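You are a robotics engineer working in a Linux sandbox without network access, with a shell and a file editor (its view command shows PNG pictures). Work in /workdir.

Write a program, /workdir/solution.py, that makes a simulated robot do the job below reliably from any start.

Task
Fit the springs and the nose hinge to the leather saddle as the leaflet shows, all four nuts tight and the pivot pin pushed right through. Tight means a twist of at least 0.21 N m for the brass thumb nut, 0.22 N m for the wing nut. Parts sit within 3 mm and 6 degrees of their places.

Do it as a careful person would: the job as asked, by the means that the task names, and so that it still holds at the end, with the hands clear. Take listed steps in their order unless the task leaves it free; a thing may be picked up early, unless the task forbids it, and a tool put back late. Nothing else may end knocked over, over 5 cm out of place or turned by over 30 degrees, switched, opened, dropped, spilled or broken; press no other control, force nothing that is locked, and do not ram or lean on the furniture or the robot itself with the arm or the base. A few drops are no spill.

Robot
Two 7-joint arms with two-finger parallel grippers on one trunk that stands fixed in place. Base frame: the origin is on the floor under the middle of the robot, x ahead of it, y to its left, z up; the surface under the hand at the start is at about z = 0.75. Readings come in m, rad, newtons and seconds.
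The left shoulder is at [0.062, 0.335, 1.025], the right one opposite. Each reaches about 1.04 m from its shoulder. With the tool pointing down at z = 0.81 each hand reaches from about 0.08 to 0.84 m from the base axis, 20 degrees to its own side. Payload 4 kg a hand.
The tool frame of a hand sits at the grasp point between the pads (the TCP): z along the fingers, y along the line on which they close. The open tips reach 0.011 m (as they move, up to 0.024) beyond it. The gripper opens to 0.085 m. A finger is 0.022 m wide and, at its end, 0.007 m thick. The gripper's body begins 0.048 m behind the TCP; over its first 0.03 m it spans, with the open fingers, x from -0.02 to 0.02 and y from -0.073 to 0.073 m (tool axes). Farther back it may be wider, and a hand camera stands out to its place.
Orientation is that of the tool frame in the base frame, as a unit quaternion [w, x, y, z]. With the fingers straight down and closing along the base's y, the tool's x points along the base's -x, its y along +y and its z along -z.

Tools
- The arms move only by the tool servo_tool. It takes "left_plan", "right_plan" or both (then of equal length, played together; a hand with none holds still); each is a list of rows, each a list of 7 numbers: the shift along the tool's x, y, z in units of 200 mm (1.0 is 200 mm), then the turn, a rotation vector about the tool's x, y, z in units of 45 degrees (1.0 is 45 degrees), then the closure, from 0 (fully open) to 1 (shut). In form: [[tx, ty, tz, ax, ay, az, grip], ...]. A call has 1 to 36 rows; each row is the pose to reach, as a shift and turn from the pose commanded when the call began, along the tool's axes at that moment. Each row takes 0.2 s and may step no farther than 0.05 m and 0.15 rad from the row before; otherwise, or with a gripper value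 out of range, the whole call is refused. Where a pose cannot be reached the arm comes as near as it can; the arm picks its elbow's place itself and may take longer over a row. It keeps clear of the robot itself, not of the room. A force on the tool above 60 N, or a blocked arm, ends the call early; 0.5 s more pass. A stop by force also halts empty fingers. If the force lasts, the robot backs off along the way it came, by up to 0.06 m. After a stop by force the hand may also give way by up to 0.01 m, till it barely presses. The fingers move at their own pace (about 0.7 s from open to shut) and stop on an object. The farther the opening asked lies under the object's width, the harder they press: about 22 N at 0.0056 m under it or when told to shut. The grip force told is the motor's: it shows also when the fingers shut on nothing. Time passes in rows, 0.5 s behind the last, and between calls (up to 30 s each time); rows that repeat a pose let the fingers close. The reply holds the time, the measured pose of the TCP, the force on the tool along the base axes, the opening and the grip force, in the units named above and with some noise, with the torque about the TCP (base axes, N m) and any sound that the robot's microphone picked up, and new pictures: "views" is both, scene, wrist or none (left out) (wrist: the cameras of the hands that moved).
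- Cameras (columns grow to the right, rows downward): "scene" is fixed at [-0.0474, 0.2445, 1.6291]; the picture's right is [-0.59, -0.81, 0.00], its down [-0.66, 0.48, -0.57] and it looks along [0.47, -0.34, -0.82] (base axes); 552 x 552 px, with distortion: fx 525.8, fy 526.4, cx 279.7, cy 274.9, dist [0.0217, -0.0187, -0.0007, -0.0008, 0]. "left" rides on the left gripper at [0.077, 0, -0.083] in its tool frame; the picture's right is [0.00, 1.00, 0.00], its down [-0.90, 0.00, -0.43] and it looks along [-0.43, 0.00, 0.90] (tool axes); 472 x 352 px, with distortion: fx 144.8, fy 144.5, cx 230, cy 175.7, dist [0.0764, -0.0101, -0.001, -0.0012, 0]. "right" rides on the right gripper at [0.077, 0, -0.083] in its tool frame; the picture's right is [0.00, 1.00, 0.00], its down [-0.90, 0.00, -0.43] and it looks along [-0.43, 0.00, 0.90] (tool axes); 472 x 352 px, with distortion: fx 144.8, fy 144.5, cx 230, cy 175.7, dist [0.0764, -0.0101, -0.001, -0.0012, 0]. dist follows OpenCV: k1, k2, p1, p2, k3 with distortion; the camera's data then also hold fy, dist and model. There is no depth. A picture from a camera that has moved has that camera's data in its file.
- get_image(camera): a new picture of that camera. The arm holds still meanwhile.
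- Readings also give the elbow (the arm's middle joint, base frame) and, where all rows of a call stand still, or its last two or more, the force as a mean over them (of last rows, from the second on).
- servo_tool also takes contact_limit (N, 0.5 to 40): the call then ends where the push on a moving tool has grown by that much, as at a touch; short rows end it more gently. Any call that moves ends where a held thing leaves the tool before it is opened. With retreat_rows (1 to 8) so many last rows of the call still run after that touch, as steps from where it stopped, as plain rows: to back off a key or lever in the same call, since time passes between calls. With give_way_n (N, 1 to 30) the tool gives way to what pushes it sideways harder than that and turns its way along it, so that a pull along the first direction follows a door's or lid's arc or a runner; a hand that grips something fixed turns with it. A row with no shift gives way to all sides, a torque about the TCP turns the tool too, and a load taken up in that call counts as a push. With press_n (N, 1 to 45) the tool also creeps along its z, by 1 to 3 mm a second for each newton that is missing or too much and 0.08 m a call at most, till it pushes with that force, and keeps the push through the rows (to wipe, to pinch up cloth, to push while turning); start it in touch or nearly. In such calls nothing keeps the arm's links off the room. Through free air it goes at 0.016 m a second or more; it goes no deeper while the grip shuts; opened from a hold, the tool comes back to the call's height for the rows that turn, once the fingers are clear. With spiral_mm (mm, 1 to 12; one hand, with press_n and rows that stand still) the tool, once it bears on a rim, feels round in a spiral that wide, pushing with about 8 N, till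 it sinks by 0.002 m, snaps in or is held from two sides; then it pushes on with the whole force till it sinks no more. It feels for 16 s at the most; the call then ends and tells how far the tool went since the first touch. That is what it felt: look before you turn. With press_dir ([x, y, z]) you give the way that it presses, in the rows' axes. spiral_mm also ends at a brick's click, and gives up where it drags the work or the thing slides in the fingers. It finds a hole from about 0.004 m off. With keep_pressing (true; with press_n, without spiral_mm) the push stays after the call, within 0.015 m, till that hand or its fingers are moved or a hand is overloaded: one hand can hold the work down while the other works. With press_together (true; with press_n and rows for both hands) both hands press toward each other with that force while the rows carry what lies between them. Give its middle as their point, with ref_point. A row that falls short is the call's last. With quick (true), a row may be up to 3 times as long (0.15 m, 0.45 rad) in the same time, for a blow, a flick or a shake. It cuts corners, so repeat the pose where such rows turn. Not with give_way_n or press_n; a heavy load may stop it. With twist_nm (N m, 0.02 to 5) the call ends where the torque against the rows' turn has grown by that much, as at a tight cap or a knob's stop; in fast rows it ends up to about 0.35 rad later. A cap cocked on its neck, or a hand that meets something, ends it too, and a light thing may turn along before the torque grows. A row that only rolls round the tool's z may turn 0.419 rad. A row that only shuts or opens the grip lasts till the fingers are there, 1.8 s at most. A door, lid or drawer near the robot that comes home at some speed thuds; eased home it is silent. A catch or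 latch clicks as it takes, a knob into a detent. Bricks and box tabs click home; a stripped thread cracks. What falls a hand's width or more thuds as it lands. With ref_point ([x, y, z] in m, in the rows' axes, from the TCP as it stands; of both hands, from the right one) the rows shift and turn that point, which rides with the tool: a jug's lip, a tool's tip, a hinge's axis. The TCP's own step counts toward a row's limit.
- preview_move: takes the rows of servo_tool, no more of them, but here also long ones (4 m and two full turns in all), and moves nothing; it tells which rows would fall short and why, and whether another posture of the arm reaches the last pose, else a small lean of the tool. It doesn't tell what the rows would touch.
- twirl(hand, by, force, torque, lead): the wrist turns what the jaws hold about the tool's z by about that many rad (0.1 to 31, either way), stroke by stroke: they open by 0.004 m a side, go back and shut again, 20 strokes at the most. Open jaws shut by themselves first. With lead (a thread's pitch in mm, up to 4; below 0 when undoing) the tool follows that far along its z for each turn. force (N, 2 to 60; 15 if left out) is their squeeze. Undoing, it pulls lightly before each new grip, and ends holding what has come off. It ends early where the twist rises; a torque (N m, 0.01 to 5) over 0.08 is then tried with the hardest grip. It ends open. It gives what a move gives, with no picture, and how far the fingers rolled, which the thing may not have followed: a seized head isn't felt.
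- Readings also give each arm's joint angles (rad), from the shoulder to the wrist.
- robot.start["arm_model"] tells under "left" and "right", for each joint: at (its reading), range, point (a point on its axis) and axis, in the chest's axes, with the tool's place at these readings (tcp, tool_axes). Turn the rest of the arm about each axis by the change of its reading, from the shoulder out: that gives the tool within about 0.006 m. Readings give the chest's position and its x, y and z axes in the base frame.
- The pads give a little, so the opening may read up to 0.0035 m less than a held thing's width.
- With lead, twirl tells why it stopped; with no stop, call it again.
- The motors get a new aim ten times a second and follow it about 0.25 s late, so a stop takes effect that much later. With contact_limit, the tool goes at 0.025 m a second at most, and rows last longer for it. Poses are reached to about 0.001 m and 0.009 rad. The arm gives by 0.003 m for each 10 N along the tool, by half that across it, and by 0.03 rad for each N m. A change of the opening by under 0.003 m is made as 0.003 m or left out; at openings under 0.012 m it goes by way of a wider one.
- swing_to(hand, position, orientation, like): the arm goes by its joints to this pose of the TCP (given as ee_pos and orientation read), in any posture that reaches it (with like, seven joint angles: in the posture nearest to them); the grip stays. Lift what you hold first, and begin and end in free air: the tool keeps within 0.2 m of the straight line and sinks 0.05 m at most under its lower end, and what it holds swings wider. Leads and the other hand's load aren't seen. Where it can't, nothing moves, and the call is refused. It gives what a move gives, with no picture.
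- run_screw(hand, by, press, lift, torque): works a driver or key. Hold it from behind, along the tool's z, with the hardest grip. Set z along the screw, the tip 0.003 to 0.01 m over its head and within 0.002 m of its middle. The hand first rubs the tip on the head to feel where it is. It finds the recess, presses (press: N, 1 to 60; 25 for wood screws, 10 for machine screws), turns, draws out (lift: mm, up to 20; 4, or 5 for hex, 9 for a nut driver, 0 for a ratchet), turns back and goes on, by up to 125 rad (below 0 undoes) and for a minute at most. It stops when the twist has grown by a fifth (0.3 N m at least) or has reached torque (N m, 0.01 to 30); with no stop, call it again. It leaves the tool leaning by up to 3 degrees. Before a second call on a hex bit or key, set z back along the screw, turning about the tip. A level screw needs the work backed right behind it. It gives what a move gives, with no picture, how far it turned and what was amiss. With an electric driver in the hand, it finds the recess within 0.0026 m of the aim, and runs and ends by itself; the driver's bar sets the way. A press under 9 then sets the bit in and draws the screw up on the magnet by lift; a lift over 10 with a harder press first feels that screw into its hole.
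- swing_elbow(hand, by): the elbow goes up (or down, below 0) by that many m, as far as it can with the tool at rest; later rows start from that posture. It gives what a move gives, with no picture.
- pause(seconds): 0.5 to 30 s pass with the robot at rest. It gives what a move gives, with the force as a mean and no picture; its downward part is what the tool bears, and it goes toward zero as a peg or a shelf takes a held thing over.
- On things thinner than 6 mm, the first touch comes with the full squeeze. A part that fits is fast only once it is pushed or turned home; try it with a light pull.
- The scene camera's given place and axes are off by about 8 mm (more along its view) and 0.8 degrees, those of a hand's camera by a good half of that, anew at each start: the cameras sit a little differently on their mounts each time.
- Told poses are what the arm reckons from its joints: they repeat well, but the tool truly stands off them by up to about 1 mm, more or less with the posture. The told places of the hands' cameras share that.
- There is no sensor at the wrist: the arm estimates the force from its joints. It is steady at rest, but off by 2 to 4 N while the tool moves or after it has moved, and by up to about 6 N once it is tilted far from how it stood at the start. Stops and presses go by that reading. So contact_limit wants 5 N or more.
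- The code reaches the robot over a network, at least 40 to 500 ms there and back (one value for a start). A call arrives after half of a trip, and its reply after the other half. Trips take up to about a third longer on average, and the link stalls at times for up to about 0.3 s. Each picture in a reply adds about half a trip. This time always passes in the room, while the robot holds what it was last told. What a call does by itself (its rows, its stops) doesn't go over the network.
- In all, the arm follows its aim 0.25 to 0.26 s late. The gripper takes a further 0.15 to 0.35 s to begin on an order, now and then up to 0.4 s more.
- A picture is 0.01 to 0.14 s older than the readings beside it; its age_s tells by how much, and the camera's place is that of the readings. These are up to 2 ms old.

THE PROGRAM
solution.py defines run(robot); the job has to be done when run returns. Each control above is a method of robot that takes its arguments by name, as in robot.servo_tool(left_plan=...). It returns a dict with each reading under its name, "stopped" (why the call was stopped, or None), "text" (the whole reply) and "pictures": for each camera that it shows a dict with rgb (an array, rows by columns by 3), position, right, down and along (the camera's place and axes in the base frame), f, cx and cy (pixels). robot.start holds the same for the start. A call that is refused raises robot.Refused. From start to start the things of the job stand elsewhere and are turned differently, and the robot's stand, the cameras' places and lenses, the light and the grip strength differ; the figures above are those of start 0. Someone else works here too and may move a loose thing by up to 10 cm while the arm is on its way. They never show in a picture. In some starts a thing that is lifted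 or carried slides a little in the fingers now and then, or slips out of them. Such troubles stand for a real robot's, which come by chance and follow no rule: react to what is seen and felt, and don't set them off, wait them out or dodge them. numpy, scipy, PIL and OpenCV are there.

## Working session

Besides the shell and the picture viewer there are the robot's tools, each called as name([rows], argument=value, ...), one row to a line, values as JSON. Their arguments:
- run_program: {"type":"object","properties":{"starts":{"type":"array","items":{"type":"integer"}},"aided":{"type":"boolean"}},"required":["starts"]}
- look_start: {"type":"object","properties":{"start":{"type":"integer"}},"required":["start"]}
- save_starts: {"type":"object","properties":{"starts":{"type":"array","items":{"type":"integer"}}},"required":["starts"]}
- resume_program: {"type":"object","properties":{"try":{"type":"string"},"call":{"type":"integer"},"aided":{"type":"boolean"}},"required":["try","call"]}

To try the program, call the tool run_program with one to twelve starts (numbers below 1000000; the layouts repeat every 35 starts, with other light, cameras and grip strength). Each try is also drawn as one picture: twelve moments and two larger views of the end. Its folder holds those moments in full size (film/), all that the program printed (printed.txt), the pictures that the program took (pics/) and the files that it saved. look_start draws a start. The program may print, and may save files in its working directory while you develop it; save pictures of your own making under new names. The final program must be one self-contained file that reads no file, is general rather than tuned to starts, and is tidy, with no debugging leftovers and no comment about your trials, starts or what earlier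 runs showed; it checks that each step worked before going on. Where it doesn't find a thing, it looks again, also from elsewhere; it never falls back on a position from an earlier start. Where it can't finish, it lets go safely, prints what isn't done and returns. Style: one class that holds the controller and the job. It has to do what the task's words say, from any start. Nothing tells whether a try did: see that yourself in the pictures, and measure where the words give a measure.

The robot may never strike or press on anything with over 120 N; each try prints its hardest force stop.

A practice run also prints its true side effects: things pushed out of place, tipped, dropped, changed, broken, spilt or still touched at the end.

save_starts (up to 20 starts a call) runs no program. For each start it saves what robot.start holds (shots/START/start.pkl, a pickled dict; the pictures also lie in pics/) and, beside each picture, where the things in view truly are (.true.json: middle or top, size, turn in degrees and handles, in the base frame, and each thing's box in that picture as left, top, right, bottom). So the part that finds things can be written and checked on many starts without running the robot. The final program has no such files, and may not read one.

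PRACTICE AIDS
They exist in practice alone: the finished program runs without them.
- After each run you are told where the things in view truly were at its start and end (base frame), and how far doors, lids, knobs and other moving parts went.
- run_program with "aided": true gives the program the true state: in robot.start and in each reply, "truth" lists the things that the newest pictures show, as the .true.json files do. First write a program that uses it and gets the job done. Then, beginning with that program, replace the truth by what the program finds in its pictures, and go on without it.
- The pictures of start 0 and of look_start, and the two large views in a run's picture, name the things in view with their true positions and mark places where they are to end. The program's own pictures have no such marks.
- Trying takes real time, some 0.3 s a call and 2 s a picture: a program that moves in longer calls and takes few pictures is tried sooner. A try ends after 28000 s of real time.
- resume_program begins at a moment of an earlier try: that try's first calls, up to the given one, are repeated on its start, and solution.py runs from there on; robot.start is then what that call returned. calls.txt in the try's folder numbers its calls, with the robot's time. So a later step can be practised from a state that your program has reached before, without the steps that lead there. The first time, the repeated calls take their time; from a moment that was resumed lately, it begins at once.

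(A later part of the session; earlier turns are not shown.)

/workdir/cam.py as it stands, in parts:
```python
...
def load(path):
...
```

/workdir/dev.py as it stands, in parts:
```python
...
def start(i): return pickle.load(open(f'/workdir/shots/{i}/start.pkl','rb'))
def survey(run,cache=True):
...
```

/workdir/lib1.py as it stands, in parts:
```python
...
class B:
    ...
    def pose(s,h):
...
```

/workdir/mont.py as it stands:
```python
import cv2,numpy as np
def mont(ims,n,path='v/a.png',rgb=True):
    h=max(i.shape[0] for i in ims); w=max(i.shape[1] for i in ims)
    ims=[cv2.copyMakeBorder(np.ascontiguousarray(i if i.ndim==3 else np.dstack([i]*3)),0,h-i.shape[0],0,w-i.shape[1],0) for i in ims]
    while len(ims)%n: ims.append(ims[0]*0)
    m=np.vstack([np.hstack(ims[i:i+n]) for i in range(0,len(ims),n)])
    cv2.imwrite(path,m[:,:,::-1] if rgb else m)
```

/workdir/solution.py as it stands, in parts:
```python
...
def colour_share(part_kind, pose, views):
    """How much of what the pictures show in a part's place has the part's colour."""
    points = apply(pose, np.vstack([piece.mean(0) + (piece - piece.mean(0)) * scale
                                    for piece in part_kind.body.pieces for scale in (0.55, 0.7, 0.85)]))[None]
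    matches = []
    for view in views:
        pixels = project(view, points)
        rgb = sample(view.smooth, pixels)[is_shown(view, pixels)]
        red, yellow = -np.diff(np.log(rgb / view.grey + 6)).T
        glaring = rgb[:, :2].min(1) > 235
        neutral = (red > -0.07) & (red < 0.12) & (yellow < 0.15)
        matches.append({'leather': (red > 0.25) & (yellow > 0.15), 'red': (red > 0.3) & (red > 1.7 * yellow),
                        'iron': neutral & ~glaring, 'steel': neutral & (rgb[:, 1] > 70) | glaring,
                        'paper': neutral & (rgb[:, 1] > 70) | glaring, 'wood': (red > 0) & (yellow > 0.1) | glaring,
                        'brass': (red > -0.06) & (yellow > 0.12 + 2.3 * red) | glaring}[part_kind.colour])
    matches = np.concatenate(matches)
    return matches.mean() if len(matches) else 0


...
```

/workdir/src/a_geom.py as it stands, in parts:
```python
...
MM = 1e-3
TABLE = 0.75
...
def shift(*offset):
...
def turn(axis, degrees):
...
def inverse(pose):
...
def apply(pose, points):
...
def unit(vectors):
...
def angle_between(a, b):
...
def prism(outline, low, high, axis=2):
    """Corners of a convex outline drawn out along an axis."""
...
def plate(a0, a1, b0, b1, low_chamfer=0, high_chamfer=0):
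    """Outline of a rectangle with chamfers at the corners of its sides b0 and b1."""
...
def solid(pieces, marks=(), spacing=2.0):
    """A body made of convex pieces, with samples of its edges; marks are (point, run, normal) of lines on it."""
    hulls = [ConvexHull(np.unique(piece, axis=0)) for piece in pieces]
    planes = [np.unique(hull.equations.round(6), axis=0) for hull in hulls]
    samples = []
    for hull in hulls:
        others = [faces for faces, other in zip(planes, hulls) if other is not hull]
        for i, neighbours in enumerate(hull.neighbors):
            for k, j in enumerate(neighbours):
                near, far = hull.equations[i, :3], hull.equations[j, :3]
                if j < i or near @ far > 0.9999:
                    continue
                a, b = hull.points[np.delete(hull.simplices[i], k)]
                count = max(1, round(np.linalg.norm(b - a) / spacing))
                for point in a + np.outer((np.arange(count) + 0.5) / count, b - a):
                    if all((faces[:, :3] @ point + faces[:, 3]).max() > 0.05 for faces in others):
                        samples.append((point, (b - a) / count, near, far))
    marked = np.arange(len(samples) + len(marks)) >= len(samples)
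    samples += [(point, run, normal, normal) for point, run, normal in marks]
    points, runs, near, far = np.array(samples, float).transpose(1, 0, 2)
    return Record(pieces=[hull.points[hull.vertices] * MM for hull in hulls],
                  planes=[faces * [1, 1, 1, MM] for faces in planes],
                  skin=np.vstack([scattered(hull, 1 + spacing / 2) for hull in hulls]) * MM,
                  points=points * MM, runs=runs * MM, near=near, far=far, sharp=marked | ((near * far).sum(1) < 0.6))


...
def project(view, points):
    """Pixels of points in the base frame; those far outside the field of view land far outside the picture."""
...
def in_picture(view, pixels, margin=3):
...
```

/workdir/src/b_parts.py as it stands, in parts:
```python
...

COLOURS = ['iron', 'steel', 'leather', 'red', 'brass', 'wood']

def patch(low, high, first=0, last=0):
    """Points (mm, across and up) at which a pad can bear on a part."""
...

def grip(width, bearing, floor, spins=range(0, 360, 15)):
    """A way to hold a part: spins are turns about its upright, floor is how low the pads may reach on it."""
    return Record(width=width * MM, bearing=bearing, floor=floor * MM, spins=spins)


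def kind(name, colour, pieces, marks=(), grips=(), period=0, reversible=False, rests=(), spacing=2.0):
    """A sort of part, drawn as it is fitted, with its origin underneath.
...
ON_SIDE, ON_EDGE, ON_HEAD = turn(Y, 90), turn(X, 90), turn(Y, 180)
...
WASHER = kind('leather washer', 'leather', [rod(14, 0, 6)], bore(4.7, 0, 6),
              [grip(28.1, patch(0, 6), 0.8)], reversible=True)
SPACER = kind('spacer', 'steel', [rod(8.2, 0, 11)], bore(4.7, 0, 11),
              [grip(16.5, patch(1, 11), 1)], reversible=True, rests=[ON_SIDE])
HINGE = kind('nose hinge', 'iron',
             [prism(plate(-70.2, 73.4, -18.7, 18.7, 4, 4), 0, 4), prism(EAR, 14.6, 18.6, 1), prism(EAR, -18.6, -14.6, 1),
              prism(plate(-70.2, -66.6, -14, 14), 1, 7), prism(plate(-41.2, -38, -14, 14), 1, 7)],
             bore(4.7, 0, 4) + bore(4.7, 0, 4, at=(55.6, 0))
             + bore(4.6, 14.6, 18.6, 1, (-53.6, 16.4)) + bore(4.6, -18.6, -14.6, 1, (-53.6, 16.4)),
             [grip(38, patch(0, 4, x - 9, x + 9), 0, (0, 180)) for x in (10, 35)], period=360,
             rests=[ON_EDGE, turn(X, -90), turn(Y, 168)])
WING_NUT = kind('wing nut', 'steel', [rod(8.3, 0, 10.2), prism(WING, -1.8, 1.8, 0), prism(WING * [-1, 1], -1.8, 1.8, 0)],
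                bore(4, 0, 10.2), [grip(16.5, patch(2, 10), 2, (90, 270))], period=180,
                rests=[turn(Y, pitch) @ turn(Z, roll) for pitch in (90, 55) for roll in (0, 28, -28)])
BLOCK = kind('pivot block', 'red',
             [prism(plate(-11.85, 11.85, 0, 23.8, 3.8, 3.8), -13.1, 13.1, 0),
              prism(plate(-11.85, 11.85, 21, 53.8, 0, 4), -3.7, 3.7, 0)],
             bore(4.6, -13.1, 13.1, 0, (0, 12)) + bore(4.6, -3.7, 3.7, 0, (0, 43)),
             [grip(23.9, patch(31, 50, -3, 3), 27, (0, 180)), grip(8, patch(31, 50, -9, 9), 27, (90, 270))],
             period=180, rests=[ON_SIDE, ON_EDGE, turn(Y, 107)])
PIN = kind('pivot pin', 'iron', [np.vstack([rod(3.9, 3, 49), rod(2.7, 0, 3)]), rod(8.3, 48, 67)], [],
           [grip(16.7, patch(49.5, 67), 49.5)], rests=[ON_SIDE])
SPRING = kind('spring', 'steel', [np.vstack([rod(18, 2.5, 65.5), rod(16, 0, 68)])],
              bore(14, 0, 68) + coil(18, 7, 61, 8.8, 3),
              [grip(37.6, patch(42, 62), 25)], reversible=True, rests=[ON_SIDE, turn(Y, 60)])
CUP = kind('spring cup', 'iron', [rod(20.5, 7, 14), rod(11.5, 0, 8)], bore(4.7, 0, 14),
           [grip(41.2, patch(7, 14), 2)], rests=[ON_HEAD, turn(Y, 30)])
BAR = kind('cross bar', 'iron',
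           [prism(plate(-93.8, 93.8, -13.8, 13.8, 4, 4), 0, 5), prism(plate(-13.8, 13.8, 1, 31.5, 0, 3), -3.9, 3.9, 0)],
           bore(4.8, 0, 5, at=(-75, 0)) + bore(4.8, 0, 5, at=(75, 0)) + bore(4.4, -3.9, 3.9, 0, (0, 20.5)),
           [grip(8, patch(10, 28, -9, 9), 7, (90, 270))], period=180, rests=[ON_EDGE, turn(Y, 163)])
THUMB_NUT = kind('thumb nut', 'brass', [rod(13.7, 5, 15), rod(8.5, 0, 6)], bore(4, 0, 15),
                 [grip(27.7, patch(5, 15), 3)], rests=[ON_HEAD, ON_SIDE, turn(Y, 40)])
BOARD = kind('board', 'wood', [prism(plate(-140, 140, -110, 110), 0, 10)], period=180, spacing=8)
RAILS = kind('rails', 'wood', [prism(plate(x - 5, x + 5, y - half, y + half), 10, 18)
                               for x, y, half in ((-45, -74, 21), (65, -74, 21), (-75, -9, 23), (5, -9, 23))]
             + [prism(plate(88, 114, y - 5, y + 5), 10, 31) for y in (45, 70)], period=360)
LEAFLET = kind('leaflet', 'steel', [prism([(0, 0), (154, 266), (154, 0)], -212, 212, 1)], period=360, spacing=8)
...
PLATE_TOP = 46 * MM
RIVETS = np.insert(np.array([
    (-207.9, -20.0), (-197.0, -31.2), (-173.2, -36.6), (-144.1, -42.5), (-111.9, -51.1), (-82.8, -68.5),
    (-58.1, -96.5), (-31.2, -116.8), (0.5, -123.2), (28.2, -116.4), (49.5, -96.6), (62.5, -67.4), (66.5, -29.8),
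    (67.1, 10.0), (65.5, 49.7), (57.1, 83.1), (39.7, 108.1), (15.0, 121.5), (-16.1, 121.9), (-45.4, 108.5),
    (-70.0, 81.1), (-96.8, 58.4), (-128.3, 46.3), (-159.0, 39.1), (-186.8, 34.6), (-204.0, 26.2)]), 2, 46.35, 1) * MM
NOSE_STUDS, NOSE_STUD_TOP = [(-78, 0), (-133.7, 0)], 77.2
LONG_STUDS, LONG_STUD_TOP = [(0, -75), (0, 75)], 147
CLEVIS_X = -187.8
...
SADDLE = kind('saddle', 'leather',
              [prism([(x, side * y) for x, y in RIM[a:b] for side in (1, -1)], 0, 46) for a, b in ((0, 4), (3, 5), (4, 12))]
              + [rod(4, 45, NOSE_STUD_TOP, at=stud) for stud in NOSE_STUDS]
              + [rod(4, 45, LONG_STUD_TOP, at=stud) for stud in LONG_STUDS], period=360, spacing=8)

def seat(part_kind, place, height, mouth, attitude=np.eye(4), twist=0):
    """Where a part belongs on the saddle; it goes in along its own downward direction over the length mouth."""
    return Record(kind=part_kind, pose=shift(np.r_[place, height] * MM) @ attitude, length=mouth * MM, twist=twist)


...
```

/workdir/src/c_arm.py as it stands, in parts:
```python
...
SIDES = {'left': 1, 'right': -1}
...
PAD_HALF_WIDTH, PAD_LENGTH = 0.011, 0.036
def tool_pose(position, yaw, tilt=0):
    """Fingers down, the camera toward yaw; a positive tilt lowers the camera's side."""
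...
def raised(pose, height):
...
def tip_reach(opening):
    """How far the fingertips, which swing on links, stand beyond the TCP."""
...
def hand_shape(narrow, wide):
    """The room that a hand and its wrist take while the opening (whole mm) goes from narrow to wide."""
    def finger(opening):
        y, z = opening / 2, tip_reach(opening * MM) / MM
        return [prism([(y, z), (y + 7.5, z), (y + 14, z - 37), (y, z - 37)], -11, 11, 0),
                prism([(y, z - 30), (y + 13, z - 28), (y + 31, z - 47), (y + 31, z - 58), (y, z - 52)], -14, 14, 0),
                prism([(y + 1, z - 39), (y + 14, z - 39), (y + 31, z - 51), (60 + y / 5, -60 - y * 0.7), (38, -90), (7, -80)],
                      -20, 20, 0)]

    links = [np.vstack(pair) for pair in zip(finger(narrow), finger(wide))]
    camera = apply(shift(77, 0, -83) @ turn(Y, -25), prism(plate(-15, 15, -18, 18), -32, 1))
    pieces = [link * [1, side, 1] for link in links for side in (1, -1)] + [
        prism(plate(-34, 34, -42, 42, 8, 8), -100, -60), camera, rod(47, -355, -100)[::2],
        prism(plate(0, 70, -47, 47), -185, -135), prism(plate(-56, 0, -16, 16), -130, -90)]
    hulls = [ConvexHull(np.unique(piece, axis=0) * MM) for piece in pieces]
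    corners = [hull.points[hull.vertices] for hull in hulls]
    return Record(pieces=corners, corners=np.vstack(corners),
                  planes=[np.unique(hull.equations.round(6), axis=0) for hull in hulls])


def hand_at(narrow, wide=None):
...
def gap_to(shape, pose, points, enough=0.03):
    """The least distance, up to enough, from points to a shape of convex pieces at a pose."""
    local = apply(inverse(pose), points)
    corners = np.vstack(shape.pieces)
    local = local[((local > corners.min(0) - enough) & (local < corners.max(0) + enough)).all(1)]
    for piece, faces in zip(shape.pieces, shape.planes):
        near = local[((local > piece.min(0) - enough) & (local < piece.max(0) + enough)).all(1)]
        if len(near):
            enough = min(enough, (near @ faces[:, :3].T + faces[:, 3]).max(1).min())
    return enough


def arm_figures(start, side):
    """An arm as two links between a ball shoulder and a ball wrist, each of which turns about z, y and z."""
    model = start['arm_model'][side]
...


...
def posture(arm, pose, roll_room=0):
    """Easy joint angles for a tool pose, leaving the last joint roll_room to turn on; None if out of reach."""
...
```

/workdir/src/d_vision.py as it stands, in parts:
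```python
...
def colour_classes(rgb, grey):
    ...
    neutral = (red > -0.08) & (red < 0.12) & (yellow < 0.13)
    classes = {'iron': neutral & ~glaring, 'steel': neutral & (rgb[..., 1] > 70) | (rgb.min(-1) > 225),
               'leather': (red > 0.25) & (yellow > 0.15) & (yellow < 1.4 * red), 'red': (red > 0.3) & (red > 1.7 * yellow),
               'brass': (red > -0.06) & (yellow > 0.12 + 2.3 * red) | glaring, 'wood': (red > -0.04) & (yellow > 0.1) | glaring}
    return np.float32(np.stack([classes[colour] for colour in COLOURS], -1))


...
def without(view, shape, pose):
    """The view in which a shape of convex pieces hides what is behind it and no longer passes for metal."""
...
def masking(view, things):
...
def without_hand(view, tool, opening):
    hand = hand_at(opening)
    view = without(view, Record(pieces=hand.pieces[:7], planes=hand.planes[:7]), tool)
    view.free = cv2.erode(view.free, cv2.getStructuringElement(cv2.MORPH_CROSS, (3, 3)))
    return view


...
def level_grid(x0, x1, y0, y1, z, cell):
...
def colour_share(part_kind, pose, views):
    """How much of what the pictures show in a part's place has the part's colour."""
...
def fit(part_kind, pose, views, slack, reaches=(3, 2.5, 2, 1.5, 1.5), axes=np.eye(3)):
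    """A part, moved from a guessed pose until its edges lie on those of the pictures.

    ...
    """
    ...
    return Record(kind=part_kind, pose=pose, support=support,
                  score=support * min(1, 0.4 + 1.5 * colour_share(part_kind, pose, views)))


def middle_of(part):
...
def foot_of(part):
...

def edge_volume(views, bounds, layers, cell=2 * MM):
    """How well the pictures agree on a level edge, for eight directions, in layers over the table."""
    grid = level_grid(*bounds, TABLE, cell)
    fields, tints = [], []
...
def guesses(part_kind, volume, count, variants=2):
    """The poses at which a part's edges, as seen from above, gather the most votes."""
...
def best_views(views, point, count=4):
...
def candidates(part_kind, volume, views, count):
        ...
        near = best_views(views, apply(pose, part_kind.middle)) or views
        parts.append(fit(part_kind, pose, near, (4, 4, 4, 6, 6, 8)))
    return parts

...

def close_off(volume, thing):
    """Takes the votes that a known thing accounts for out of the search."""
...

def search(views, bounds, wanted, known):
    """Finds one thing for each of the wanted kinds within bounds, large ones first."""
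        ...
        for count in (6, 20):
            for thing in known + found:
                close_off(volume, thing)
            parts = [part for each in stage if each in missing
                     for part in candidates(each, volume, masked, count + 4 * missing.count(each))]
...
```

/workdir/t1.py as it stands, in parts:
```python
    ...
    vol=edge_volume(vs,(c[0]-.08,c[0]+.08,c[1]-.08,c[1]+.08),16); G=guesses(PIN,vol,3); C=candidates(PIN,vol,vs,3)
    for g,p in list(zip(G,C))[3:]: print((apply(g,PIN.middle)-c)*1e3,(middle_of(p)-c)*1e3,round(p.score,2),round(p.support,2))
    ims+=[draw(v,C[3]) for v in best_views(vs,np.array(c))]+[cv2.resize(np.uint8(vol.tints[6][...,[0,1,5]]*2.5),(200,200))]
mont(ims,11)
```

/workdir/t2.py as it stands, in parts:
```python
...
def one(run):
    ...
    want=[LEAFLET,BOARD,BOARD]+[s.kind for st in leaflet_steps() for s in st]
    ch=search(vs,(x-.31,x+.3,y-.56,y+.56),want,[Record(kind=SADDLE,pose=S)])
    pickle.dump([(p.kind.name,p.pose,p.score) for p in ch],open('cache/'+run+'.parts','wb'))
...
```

View /workdir/v/a.png

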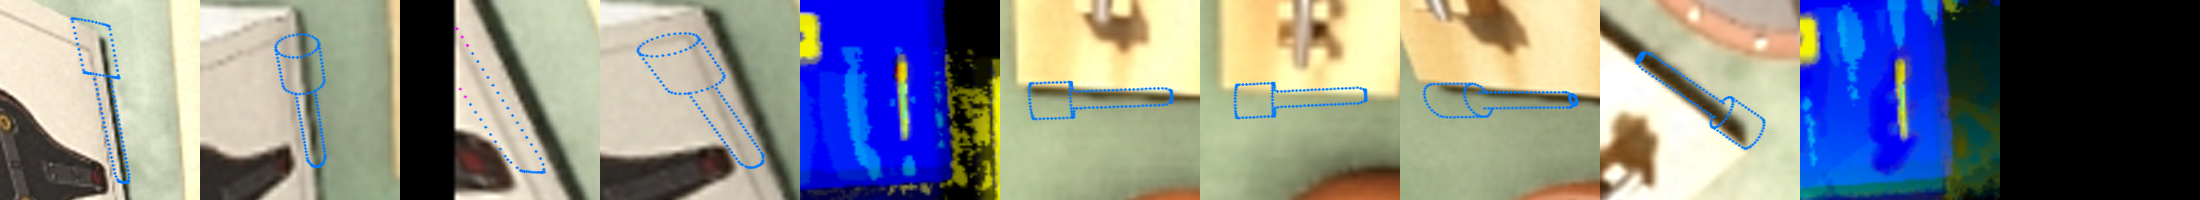

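```bash
cd /workdir && sed -i 's/list(zip(G,C))\[3:\]/zip(G,C)/; s/draw(v,C\[3\])/draw(v,min(C,key=lambda p:np.linalg.norm(middle_of(p)-c)))/; s/round(p.support,2))/round(p.support,2),g[:3,2])/' t1.py; python t1.py
```

```text
leaflet [ 0.71 -0.17  0.75] 0.5901515951555029
[-6. -8. 26.] [-6.42 -8.13 26.45] 0.1 0.13 [0. 0. 1.]
[74. 50. 26.] [75.48 49.75 25.66] 0.15 0.15 [0. 0. 1.]
[ 2.   2.  -3.7] [ 1.51 -0.31 -3.09] 0.43 0.44 [-0.08 -1.    0.  ]
[72.  18.   0.8] [75.65 15.22 -6.29] 0.12 0.12 [ 0.04 -1.    0.  ]
[72.  18.  -3.7] [71.31 19.06 -3.93] 0.09 0.09 [0.06 1.   0.  ]
leaflet [ 0.8  -0.05  0.75] 0.5935574266180389
[ -4.  -22.   21.5] [ -3.61 -21.34  21.16] 0.05 0.07 [0. 0. 1.]
[0.  0.  0.8] [-0.04 -0.33 -0.81] 0.45 0.45 [-0.08 -1.    0.  ]
[  0.  -20.    0.8] [  1.17 -20.5   -1.36] 0.13 0.17 [-0.08 -1.    0.  ]
[  4.   70.  -21.7] [  4.66  69.9  -22.98] 0.06 0.1 [1. 0. 0.]
```

View /workdir/v/a.png

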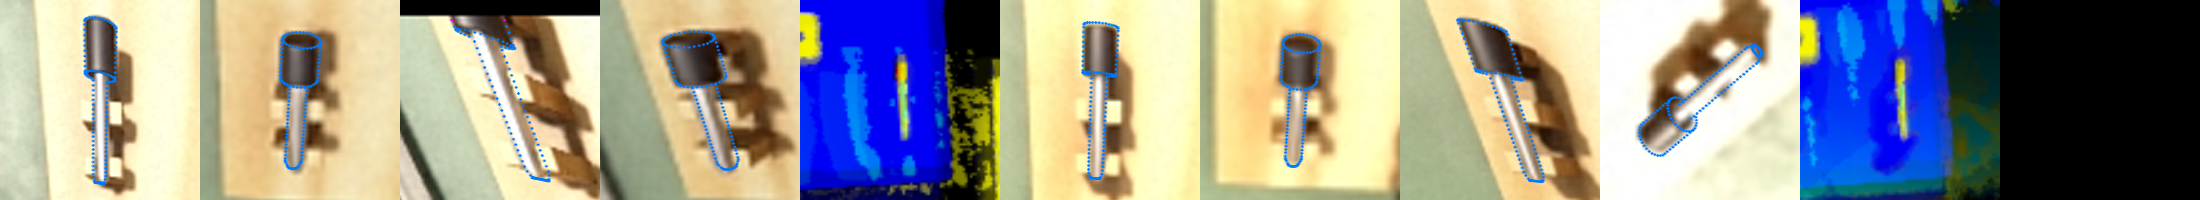

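```bash
cd /workdir && python - <<'E'
s=open('src/d_vision.py').read()
s=s.replace("(yellow > 0.1) | glaring}","(yellow > 0.1) | glaring,\n               'green': (red < -0.06) & (yellow > 0.06) & (yellow < 0.45)}")
s=s.replace("'iron': neutral & ~glaring,","'iron': neutral & ~glaring | (rgb.max(-1) < 40),")
a=s.index("def close_off"); b=s.index("def search(")
s=s[:a]+'''def close_off(volume, things, and_floor):
    """Takes out of the search the votes that known things, and the floor beside the table, account for."""
    top = cv2.blur(volume.tints[0, ..., -2:].sum(2).astype(np.float32), (5, 5)) > 50
    taken = cv2.morphologyEx(np.uint8(~top & and_floor), cv2.MORPH_OPEN, np.ones((31, 31)))
    borders = np.zeros_like(taken)
    for thing in things:
        for piece in thing.kind.body.pieces:
            outline = cv2.convexHull(np.int32((apply(thing.pose, piece) - volume.grid[0, 0])[:, :2] / volume.cell + 0.5))
            if thing.kind is BOARD:
                cv2.polylines(borders, [outline], True, 1)
            else:
                cv2.fillConvexPoly(taken, outline, 1)
    volume.open = 1 - taken
    for votes in volume.votes:
        votes[:, cv2.dilate(taken | borders, np.ones((5, 5))) > 0] //= 3


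'''+s[b:]
s=s.replace("""            for thing in known + found:
                close_off(volume, thing)
""","""            close_off(volume, known + found, LEAFLET not in stage and bounds[3] - bounds[2] > 0.2)
""")
open('src/d_vision.py','w').write(s)
s=open('src/b_parts.py').read().replace(", 'wood']",", 'wood', 'green']")
open('src/b_parts.py','w').write(s)
E
sed -i 's/x-.31,x+.3/x-.35,x+.3/' t2.py; time python t2.py '026_start5' '027_start11' '027_start31' '027_start12'
```

```text
5, leaflet 21d0
11, cross bar 28d9, spring 26d2, pivot block 31d25
31, spring 30d3, spacer 30d3, MISSING pivot pin
12, spring 29d5, spacer 38d12, MISSING pivot pin
real	2m4.301s
user	4m3.025s
sys	0m2.227s
```

```bash
cd /workdir && cat >> dev.py <<'E'
KINDS={k.name:k for k in list(globals().values()) if isinstance(k,Record) and hasattr(k,'grips')}
def parts_of(run): return [Record(kind=KINDS[n],pose=T,score=sc) for n,T,sc in pickle.load(open('/workdir/cache/'+run+'.parts','rb'))]
E
cat > t1.py <<'E'
from dev import *
run='027_start31'
vs,cal,tr=survey(run); c=[t for t in tr if t['name']=='pivot pin'][0]['centre']; S=cal['right'][1]; x,y=S[:2,3]
K=parts_of(run)+[Record(kind=SADDLE,pose=S)]; m=[masking(v,[k for k in K if k.kind is not BOARD]) for v in vs]
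vol=edge_volume(m,(x-.35,x+.3,y-.56,y+.56),16); close_off(vol,K,True)
for g in guesses(PIN,vol,8): print((apply(g,PIN.middle)-c)*1e3,g[:3,2])
print([(k.kind.name,k.pose[:3,3]) for k in K if not k.kind.grips])
mont([np.uint8(np.dstack([vol.open*120,np.max(vol.votes,0)[6].clip(0)*2.5,vol.tints[6,...,0]*2.5])).transpose(1,0,2)[::-1,::-1]],1)
E
python t1.py
```

```text
[-307.14  701.18   26.  ] [0. 0. 1.]
[-313.14  679.18   17.  ] [0. 0. 1.]
[-303.14 -258.82   26.  ] [0. 0. 1.]
[-23.14 767.18  21.5 ] [0. 0. 1.]
[-307.14  639.18   26.  ] [0. 0. 1.]
[-299.14  605.18   26.  ] [0. 0. 1.]
[-223.14  771.18    3.5 ] [0. 0. 1.]
[-315.14  737.18    0.8 ] [-0.08 -1.    0.  ]
[-313.14  751.18    0.8 ] [-0.17  0.99  0.  ]
[-317.14 -154.82    0.8 ] [-0.05  1.    0.  ]
[-313.14  715.18    0.8 ] [-0.08 -1.    0.  ]
[-313.14  695.18    0.8 ] [-0.08 -1.    0.  ]
[-315.14  717.18   -3.7 ] [-0.17  0.99  0.  ]
[-319.14  669.18   -8.2 ] [-0.08 -1.    0.  ]
[-317.14 -174.82    0.8 ] [-0.05  1.    0.  ]
[('board', array([ 0.54, -0.35,  0.75])), ('board', array([0.53, 0.22, 0.75])), ('leaflet', array([ 0.8 , -0.05,  0.75])), ('saddle', array([ 0.6 , -0.07,  0.75]))]
```

View /workdir/v/a.png

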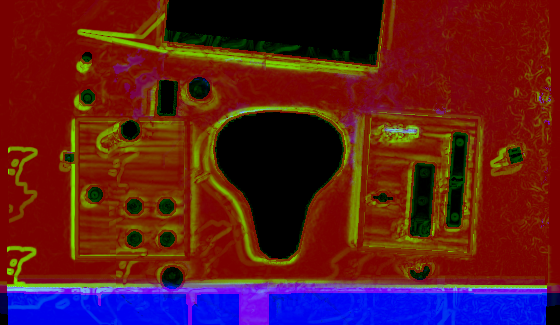

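```bash
cd /workdir && python - <<'E'
s=open('src/d_vision.py').read()
a=s.index("    top = cv2.blur(volume.tints"); b=s.index("    borders = np.zeros_like")
s=s[:a]+"""    grey = (cv2.blur(np.float32(volume.tints[0, ..., 0]), (5, 5)) > 50) & and_floor
    taken = cv2.dilate(cv2.erode(np.uint8(grey), np.ones((31, 31))), np.ones((41, 41)))
"""+s[b:]
s=s.replace("    volume.open = 1 - taken\n","    volume.open &= 1 - taken\n    volume.tints[:, taken > 0] = 0\n").replace("LEAFLET not in stage and bounds[3] - bounds[2] > 0.2","LEAFLET not in stage")
s=s.replace("""        parts.append(fit(part_kind, pose, near, (4, 4, 4, 6, 6, 8)))
""","""        if part_kind.grips:
            parts.append(fit(part_kind, pose, near, (4, 4, 4, 6, 6, 8)))
        else:
            parts.append(fit(part_kind, raised(pose, TABLE - pose[2, 3]), near, (9, 9, 1, 0.2, 0.2, 3), (9, 6, 4, 3, 2, 1.5)))
""")
s=s.replace("min(1, 0.4 + 1.5 * colour_share(part_kind, pose, views))","min(1, 0.4 + (0.7 if part_kind in (BLOCK, WASHER) else 1.5) * colour_share(part_kind, pose, views))")
open('src/d_vision.py','w').write(s)
E
time python t2.py '026_start5' '027_start11' '027_start31' '027_start12'
```

```text
5
11, cross bar 28d9, spring 26d2, pivot block 31d8
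31, spring 30d3, spacer 30d3
12, spring 29d5, spacer 38d12
real	1m58.371s
user	3m51.631s
sys	0m2.185s
```

```bash
cd /workdir && python - <<'E'
s=open('src/d_vision.py').read()
s=s.replace(""",
               'green': (red < -0.06) & (yellow > 0.06) & (yellow < 0.45)}""","}")
s=s.replace("def edge_volume(views, bounds, layers, cell=2 * MM):","def edge_volume(views, bounds, layers, level=TABLE, cell=2 * MM):").replace("level_grid(*bounds, TABLE, cell)","level_grid(*bounds, level, cell)").replace("in layers over the table","in layers over a surface")
s+='''

def around(point, reach):
    return point[0] - reach, point[0] + reach, point[1] - reach, point[1] + reach


def surface_under(points, things, inset=0):
    """The height of the table, board or saddle plate under each point."""
    heights = np.full(len(points), TABLE)
    for thing in things:
        if thing.kind in (BOARD, SADDLE):
            local = apply(inverse(thing.pose), points) * [1, 1, 0]
            for piece, faces in zip(thing.kind.body.pieces[:3], thing.kind.body.planes):
                walls = faces[np.abs(faces[:, 2]) < 0.5]
                heights[(local @ walls[:, :3].T + walls[:, 3]).max(1) < -inset] = TABLE + piece[:, 2].max()
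    return heights


def hover_gap(part, things):
    corners = apply(part.pose, part.kind.corners)
    return (corners[:, 2] - surface_under(corners, [thing for thing in things
                                                    if thing.kind is BOARD or corners[:, 2].min() > TABLE + 0.03], 2 * MM)).min()


def unrolled(pose):
    """The pose spun about its own z so that its y lies level."""
    return pose @ turn(Z, np.degrees(np.arctan(pose[2, 1] / pose[2, 0])) if abs(pose[2, 0]) > 1e-6 else 0)


def levelled(part):
    """The part's pose with the axis that is nearest to upright made exactly so."""
    pose = part.pose if part.kind.period else unrolled(part.pose)
    axis = pose[:3, np.abs(pose[2, :3]).argmax()]
    axis = axis * np.sign(axis[2])
    return shift(middle_of(part)) @ turn(unit(np.cross(axis, Z)), angle_between(axis, Z)) @ shift(-middle_of(part)) @ pose


def pinpoint(part, views, others):
    """The exact pose of a part near its known place, from close views; a level rest is taken where it fits as well."""
    def likelihood(each):
        gap = hover_gap(each, others)
        return (each.score * (0.7 if gap < -4 * MM else 0.88 if gap > 4 * MM else 1)
                * (1 if each.pose[2, 2] > 0.9 else 0.93 if each.pose[2, 2] > -0.7 else 0.8))

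    middle = middle_of(part)
    level = TABLE + PLATE_TOP if foot_of(part) > TABLE + 0.035 else TABLE
    volume = edge_volume(views, around(middle, part.kind.radius + 0.025), 21, level, 1.5 * MM)
    volume.open[np.linalg.norm((volume.grid - middle)[..., :2], axis=2) > 0.025] = 0
    fits = [fit(part.kind, pose, views, (4, 4, 4, 10, 10, 10), (5, 4, 3, 2.5, 2, 1.5))
            for pose in [part.pose] + guesses(part.kind, volume, 4, 4)]
    fits = [fit(part.kind, each.pose, views, (3, 3, 3, 8, 8, 8)) for each in sorted(fits, key=likelihood)[-3:]]
    free = max(fits, key=likelihood)
    rest = Record(kind=part.kind, pose=levelled(free))
    gap = hover_gap(rest, others)
    grounded = abs(gap) < (7 if part.kind is SPRING else 3) * MM
    rest = fit(part.kind, raised(rest.pose, -gap * grounded), views, (3, 3, 0.001 if grounded else 3, 0.001, 0.001, 8))
    return rest if rest.score > (0.7 if part.kind is SPRING else 0.88) * free.score else free


def find_rails(views, boards):
    """The rails and the cradle that one of the boards carries."""
    return max((fit(RAILS, board.pose @ turn(Z, yaw), best_views(views, middle_of(board)) or views, [0.3] * 6, (2,))
                for board in boards for yaw in (0, 180)), key=lambda rails: rails.support)
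'''
open('src/d_vision.py','w').write(s)

s=open('src/b_parts.py').read().replace(", 'wood', 'green']",", 'wood']")
s=s.replace('''def grip(width, bearing, floor, spins=range(0, 360, 15)):
    """A way to hold a part: spins are turns about its upright, floor is how low the pads may reach on it."""
    return Record(width=width * MM, bearing=bearing, floor=floor * MM, spins=spins)''','''def grip(width, bearing, floor=-99, spins=range(0, 360, 15), frame=np.eye(4), least=None):
    """A way to hold a part: spins are turns about its upright, floor is how low the pads may reach on it.

    Least is given where the part may turn between the pads to that smaller width.
    """
    return Record(width=width * MM, bearing=bearing, floor=floor * MM, spins=spins, frame=frame,
                  sure=least is None, least=(least or width) * MM)''')
for o,n in (("patch(0, 6), 0.8)","patch(0, 6))"),
 ("[grip(16.5, patch(1, 11), 1)], reversible","[grip(16.5, patch(0, 11)), grip(11.3, patch(-7, 7, -7, 7), spins=(0, 180), frame=shift(5.5 * MM * Z) @ ON_EDGE)],\n              reversible"),
 ("[grip(38, patch(0, 4, x - 9, x + 9), 0, (0, 180)) for x in (10, 35)]","[grip(38, patch(0, 4, x - 9, x + 9), -8, (0, 180)) for x in (-10, 15)]"),
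 ("[grip(16.5, patch(2, 10), 2, (90, 270))], period=180,\n                rests=","[grip(16.5, patch(2, 10), 2, (90, 270)), grip(38, patch(4, 18, -7, 7), 1, (0, 180), least=16)],\n                period=180, rests="),
 ("patch(7, 14), 2)","patch(7, 14))"),("patch(42, 62), 25)","patch(42, 62), 15)")):
    assert o in s,o; s=s.replace(o,n)
a=s.index("def seat(")
s=s[:a]+'''def seat(part_kind, where, place, height, length, hold_for, attitude=np.eye(4), twist=0):
    """Where a part belongs. It goes in along its own downward direction over length, and is held for the first hold_for."""
    return Record(kind=part_kind, name=f'{part_kind.name} {where}', pose=shift(np.r_[place, height] * MM) @ attitude,
                  length=length * MM, free_fall=(length - min(hold_for, length)) * MM, twist=twist, filled=False, done=False)


def leaflet_steps():
    """All seats, in the leaflet's order."""
    def on_nose(part_kind, height, hold_for=9, **extra):
        return [seat(part_kind, f'on the {which} nose stud', stud, height, NOSE_STUD_TOP - height, hold_for, **extra)
                for which, stud in zip(('rear', 'front'), NOSE_STUDS)]

    def on_rear(part_kind, height, hold_for=9, **extra):
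        return [seat(part_kind, f'on the {which} long stud', stud, height, LONG_STUD_TOP - height, hold_for, **extra)
                for which, stud in zip(('right', 'left'), LONG_STUDS)]

    return [*on_nose(WASHER, 46.3), *on_nose(SPACER, 52.3),
            seat(HINGE, 'on the nose studs', NOSE_STUDS[1], 63.3, NOSE_STUD_TOP - 63.3, 12),
            *on_nose(WING_NUT, 67.5, 99, twist=0.22),
            seat(BLOCK, 'in the clevis', (CLEVIS_X, 0), 67.5, 24, 23, turn(Z, 90)),
            seat(PIN, 'through the clevis', (CLEVIS_X, 29.3), 80, 48, 99, turn(X, 90)),
            *on_rear(SPRING, 49.3, 99), *on_rear(CUP, 111, 20), *on_rear(WASHER, 125),
            seat(BAR, 'on the long studs', (0, 0), 131, LONG_STUD_TOP - 131, 12, turn(Z, 90)),
            *on_rear(THUMB_NUT, 136.1, 99, twist=0.21)]


'''
open('src/b_parts.py','w').write(s)

s=open('src/c_arm.py').read()
s=s.replace("""    return Record(pieces=corners, corners=np.vstack(corners),
                  planes=[np.unique(hull.equations.round(6), axis=0) for hull in hulls])
""","""    planes = [np.unique(hull.equations.round(6), axis=0) for hull in hulls]
    return Record(**{name: Record(pieces=corners[which], planes=planes[which])
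                     for name, which in (('pads', slice(2)), ('rest', slice(2, None)), ('in_view', slice(7)))})
""")
s=s.replace('''    local = local[((local > corners.min(0)''','''    local = local[((local > corners.min(0)''')
s=s.replace('''def arm_figures''','''def lowest(shape, pose):
    return apply(pose, np.vstack(shape.pieces))[:, 2].min()


def arm_figures''')
open('src/c_arm.py','w').write(s)
s=open('src/d_vision.py').read()
s=s.replace("""    hand = hand_at(opening)
    view = without(view, Record(pieces=hand.pieces[:7], planes=hand.planes[:7]), tool)
""","""    view = without(view, hand_at(opening).in_view, tool)
""")+"\n\n"
open('src/d_vision.py','w').write(s)
E
cat > src/e_plan.py <<'E'
# ---------------------------------------------------------------- planning grasps

def cloud_of(things, focus=None):
    """Points on things; away from the focus they are thinned out."""
    clouds = [np.zeros((1, 3))]
    for thing in things:
        skin, edges = apply(thing.pose, thing.kind.body.skin), apply(thing.pose, thing.kind.body.points)
        points = np.vstack([skin, edges[thing.kind.body.sharp]])
        close = np.zeros(len(points), bool) if focus is None else np.linalg.norm(points - focus, axis=1) < 0.07
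        clouds += [points[close], points[~close][::7], apply(thing.pose, thing.kind.corners[::3])]
    return np.vstack(clouds)


def surroundings(things, focus):
    """What a hand has to keep clear of: well known ground, which the pads may come close to, and the rest."""
    ground = cloud_of([thing for thing in things if not thing.loose], focus)
    loose = cloud_of([thing for thing in things if thing.loose], focus)
    return Record(ground=ground, loose=loose, all=np.vstack([ground, loose]))


def room_round(pose, opening, points, load=None):
    """The least distance of a hand and its load from the table and from points."""
    hand = hand_at(opening)
    shapes = [(hand.pads, pose), (hand.rest, pose)] + ([(load.kind.body, pose @ inverse(load.grasp))] if load else [])
    return min(min(gap_to(shape, at, points, 0.05), lowest(shape, at) - TABLE) for shape, at in shapes)


def way_out(pose):
    """The steepest way up that keeps a part between the pads untouched."""
    return unit(Z - pose[:3, 1] * pose[2, 1])


def tilt_cost(pose):
    tilt = angle_between(pose[:3, 2], -Z)
    return 0.25 * tilt + 0.4 * max(0, tilt - 45) if tilt < 76 else np.inf


def crowding(arm, pose, width, spare, scene, ways, roll_room=0):
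    """A cost for how tight it is to grip or let go at a pose and to leave along ways; infinite where it cannot be done."""
    hand = hand_at(width, width + spare)
    if lowest(hand.pads, pose) < TABLE + MM or lowest(hand.rest, pose) < TABLE + 4 * MM:
        return np.inf
    poses = [pose] + [shift(way * share) @ pose for way in ways for share in (0.4, 1)]
    if any(posture(arm, each, roll_room) is None for each in poses[::2]):
        return np.inf
    gap = 10 * MM
    for each in poses:
        if gap_to(hand.pads, each, scene.ground, 2 * MM) < MM:
            return np.inf
        gap = min(gap_to(hand.pads, each, scene.loose, gap), gap_to(hand.rest, each, scene.all, gap))
        if gap < 2.5 * MM:
            return np.inf
    wrist = pose[:3, 3] - arm.hand * pose[:3, 2]
    return 2 * (10 - gap / MM) + 200 * max(0, 0.24 - wrist[0])


def pad_placings(hold):
    """Tool poses, before any spin, at which the pads cover enough of a grip's bearing, with their costs."""
    corners = prism(plate(-PAD_HALF_WIDTH, PAD_HALF_WIDTH, -PAD_LENGTH, 0), 0, 0, 1)
    for tilt, across, depth in itertools.product(range(-120, 121, 10), range(-9, 10, 3), np.arange(1, 21, 1.25)):
        tips = tool_pose(hold.bearing.mean(0), 0, tilt) @ shift(across * MM, 0, depth * MM)
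        x, _, z = apply(inverse(tips), hold.bearing).T
        inside = np.minimum(PAD_HALF_WIDTH - np.abs(x), np.minimum(-z, z + PAD_LENGTH))
        if (inside > 0).mean() > 0.45 and apply(tips, corners)[:, 2].min() >= hold.floor:
            cost = 30 * (inside <= 0).mean() - 4 * np.minimum(inside / MM, 5).mean() + 0.2 * (abs(across) + depth)
            yield tips @ shift(0, 0, -tip_reach(hold.width)), cost


def rivets_in_sight(arm, pose, saddle):
    view = Record(**{**vars(arm.view), 'pose': pose @ inverse(arm.view.tool) @ arm.view.pose})
    pixels = project(view, apply(saddle, RIVETS))
    return (in_picture(view, pixels) & (pixels[:, 1] < 195)).sum()


def best_goal(arm, hold, grasp, goals, scene, seat):
    """The cost, part pose and free fall of the easiest way to bring a grasped part to one of the goals."""
    best = np.inf, None, 0
    options = [(tilt_cost(goal @ grasp) + cost, goal) for cost, goal in goals]
    if seat:
        options = [(cost + 3 * max(0, 12 - rivets_in_sight(arm, goal @ shift(seat.length * Z) @ grasp, arm.saddle)), goal)
                   for cost, goal in options if cost < np.inf]
    for cost, goal in sorted(options, key=lambda option: option[0]):
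        for fall in np.arange(0, seat.free_fall + 1e-6, 4 * MM) if seat else [0]:
            if cost + 0.15 * fall / MM < best[0]:
                pose = goal @ shift(fall * Z) @ grasp
                ways = [0.03 * way_out(pose)] + ([goal[:3, 2] * (seat.length + 0.012 - fall)] if seat else [])
                tight = crowding(arm, pose, hold.width, 8 * MM, scene, ways, 300 if seat and seat.twist else 0)
                best = min(best, (cost + 0.15 * fall / MM + tight, goal, fall), key=lambda option: option[0])
    return best


def plan_transfer(arm, part, goals, others, seat=None):
    """The easiest way for an arm to take a part and bring it to one of the goals (cost, pose); None if there is none."""
    part_kind, screwed = part.kind, bool(seat and seat.twist)
    if screwed and part.pose[2, 2] < 0.998:
        return None
    poses = [unrolled(part.pose) if part_kind.period == 0 or part_kind is WING_NUT and part.pose[2, 2] < 0.8 else part.pose]
    if part_kind.reversible:
        poses.append(poses[0] @ shift(part_kind.middle) @ ON_HEAD @ shift(-part_kind.middle))
    here = surroundings(others, middle_of(part))
    there = surroundings(others, goals[0][1][:3, 3] if seat else None)
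    itself = cloud_of([part], middle_of(part))
    ground = min(foot_of(part), surface_under(middle_of(part)[None], others)[0])
    options = []
    for hold in part_kind.grips:
        for placing, cost in pad_placings(hold) if hold.sure or not seat else []:
            if screwed and (placing[2, 2] > -0.9999 or abs(placing[0, 3]) > 0.1 * MM):
                continue
            shared = Record(goal=None)
            for pose, spin in itertools.product(poses, hold.spins):
                if len(hold.spins) > 2:
                    pose, grasp = pose @ turn(Z, spin), placing
                else:
                    grasp, shared = hold.frame @ turn(Z, spin) @ placing, Record(goal=None)
                    grasp = shift(hold.bearing.mean(0)[0] * (spin == 180) * 2 * X) @ grasp
                pick = pose @ grasp
                if pick[2, 2] < -0.24 and lowest(hand_at(hold.width).pads, pick) > ground:
                    if not hasattr(shared, 'least'):
                        shared.least = min(tilt_cost(goal @ grasp) for _, goal in goals[:24])
                    options.append((cost + tilt_cost(pick), hold, pick, grasp, shared))
    best = Record(cost=np.inf)
    for cost, hold, pick, grasp, shared in sorted(options, key=lambda option: option[0] + option[4].least):
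        for spare, cramped in ((14 * MM, 0), (7 * MM, 12)):
            if cost + cramped + (shared.goal[0] if shared.goal else shared.least) >= best.cost - 2:
                break
            total = cost + cramped + crowding(arm, pick, hold.least, hold.width - hold.least + spare, here, [0.035 * way_out(pick)])
            if total < best.cost and gap_to(hand_at(hold.width + spare).rest, pick, itself) > 2 * MM:
                shared.goal = shared.goal or best_goal(arm, hold, grasp, goals, there, seat)
                if total + shared.goal[0] < best.cost:
                    best = Record(cost=total + shared.goal[0], arm=arm, kind=part_kind, hold=hold, spare=spare, pick=pick,
                                  grasp=grasp, goal=shared.goal[1], fall=shared.goal[2], seat=seat)
    return best if best.cost < np.inf else None


def seat_goals(arm, seat):
    return [(0, arm.saddle @ seat.pose @ turn(Z, spin)) for spin in range(0, 360, seat.kind.period or 15)]


def free_spots(part_kind, things, outline, arms, near):
    """Roomy places within an outline where a part can be put down, and picked up from above by one of the arms."""
    grid = level_grid(*np.c_[outline.min(0), outline.max(0)].ravel(), TABLE, 0.015).reshape(-1, 3)
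    reach = np.linalg.norm((part_kind.corners - part_kind.middle)[:, :2], axis=1).max()
    reach = part_kind.radius if part_kind is PIN else reach
    grid[:, 2] = surface_under(grid, [thing for thing in things if thing.kind is BOARD], reach + 0.01)
    rooms, points = np.zeros(len(grid)), cloud_of(things)
    for level in np.unique(grid[:, 2]):
        standing = points[points[:, 2] > level + 3 * MM, :2]
        rooms[grid[:, 2] == level] = cKDTree(standing).query(grid[grid[:, 2] == level, :2])[0] - reach
    costs = 300 * np.maximum(0, 0.045 - rooms) + 10 * np.linalg.norm(grid - near, axis=1)
    spots = []
    for k in np.argsort(costs):
        if (len(spots) < 8 and rooms[k] > 0.018 and cv2.pointPolygonTest(outline, tuple(grid[k, :2]), True) > reach
                and all(np.linalg.norm(grid[k] - spot) > 0.05 for _, spot in spots)
                and any(posture(arm, tool_pose(grid[k] + 0.1 * Z, 0)) is not None for arm in arms)):
            spots.append((costs[k] - costs.min(), grid[k]))
    return spots


def resting_goals(part_kind, attitude, spots):
    """Poses of a part in an attitude, turned any way about the vertical, on the spots."""
    pose = shift(-apply(attitude, part_kind.middle)) @ attitude
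    pose = raised(pose, -apply(pose, part_kind.corners)[:, 2].min())
    return [(cost, shift(spot) @ turn(Z, yaw) @ pose) for cost, spot in spots for yaw in range(0, 360, 30)]


E
cat > t3.py <<'E'
from dev import *
def one(run):
    vs,cal,tr=survey(run); s=start(int(run.split('start')[1])); out=[run[9:]]
    arms=[arm_figures(s,h) for h in SIDES]
    for a in arms: a.saddle=cal[a.side][1]; a.view=[v for v in vs if v.side==a.side][0]
    things=parts_of(run); things.append(find_rails(vs,[t for t in things if t.kind is BOARD])); things.append(Record(kind=SADDLE,pose=cal['right'][1]))
    for t in things: t.loose=bool(t.kind.grips) or t.kind is LEAFLET
    for t in things:
        if t.kind.grips: t.pose=pinpoint(t,best_views(vs,middle_of(t)),things).pose
    outline=cv2.convexHull(np.float32(cloud_of(things)[1:,:2]))[:,0]; T0=time.time()
    for seat_ in leaflet_steps():
        part=[t for t in things if t.kind is seat_.kind and t.loose][0]; others=[t for t in things if t is not part]; log=''
        for it in range(3):
            t0=time.time(); P=[p for a in arms if (p:=plan_transfer(a,part,seat_goals(a,seat_),others,seat_))]; how=''
            if not P:
                able=[a for a in arms if posture(a,tool_pose((a.saddle@seat_.pose)[:3,3]+(seat_.length+.04)*Z,0)) is not None] or arms
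                spots=free_spots(part.kind,others,outline,able,middle_of(part))
                for how,att in(('U',seat_.pose),('S',unrolled(part.pose))):
                    P=[p for a in arms if (p:=plan_transfer(a,part,resting_goals(part.kind,att,spots),others))]
                    if P: break
            if not P: log+=' NONE'; break
            p=min(P,key=lambda p:p.cost); a,b=angle_between(p.pick[:3,2],-Z),angle_between((p.goal@p.grasp)[:3,2],-Z)
            if how or a>12 or b>12 or p.spare<.01 or time.time()-t0>8 or log: log+=f' {how}{p.arm.side[0]}{a:.0f}/{b:.0f}c{p.cost:.0f}t{time.time()-t0:.0f}'
            if not how: break
            part.pose=p.goal
        if log: out.append(part.kind.name.split()[-1 if 'nut' not in part.kind.name else 0]+log)
        part.pose=cal['right'][1]@seat_.pose; part.loose=False
    return ', '.join(out)+f' T{time.time()-T0:.0f}'
if __name__=='__main__':
    from multiprocessing import Pool
    for o in Pool(2).imap(one,[os.path.basename(d) for a in sys.argv[1:] for d in sorted(glob.glob('runs/'+a))],1): print(o,flush=True)
E
time timeout 550 python t3.py 026_start0 026_start22
```

```text
0, wing Sr0/0c-11t2 Sl0/0c-2t2 Sl0/0c-2t2, wing Sr0/0c-11t2 Sr0/0c-11t2 Sr0/0c-11t2, spring l40/50c8t5, cup l18/20c-6t3 T61
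22, spacer l20/20c11t5, wing Ul40/50c36t1 Ur0/0c-14t2 Ur0/0c-14t2, wing Ur0/0c-16t2 Ur0/0c-16t2 Ur0/0c-16t2, pin r18/18c-2t2, spring l40/40c3t7, spring l20/20c-7t6, cup r12/20c-10t4, cup l20/20c-7t4, thumb Ul10/0c-12t1 r0/0c-15t0, thumb Ul0/0c-14t1 Ul0/0c-15t1 Ul0/0c-15t1 T69
real	1m20.392s
user	2m30.322s
sys	0m0.510s
```

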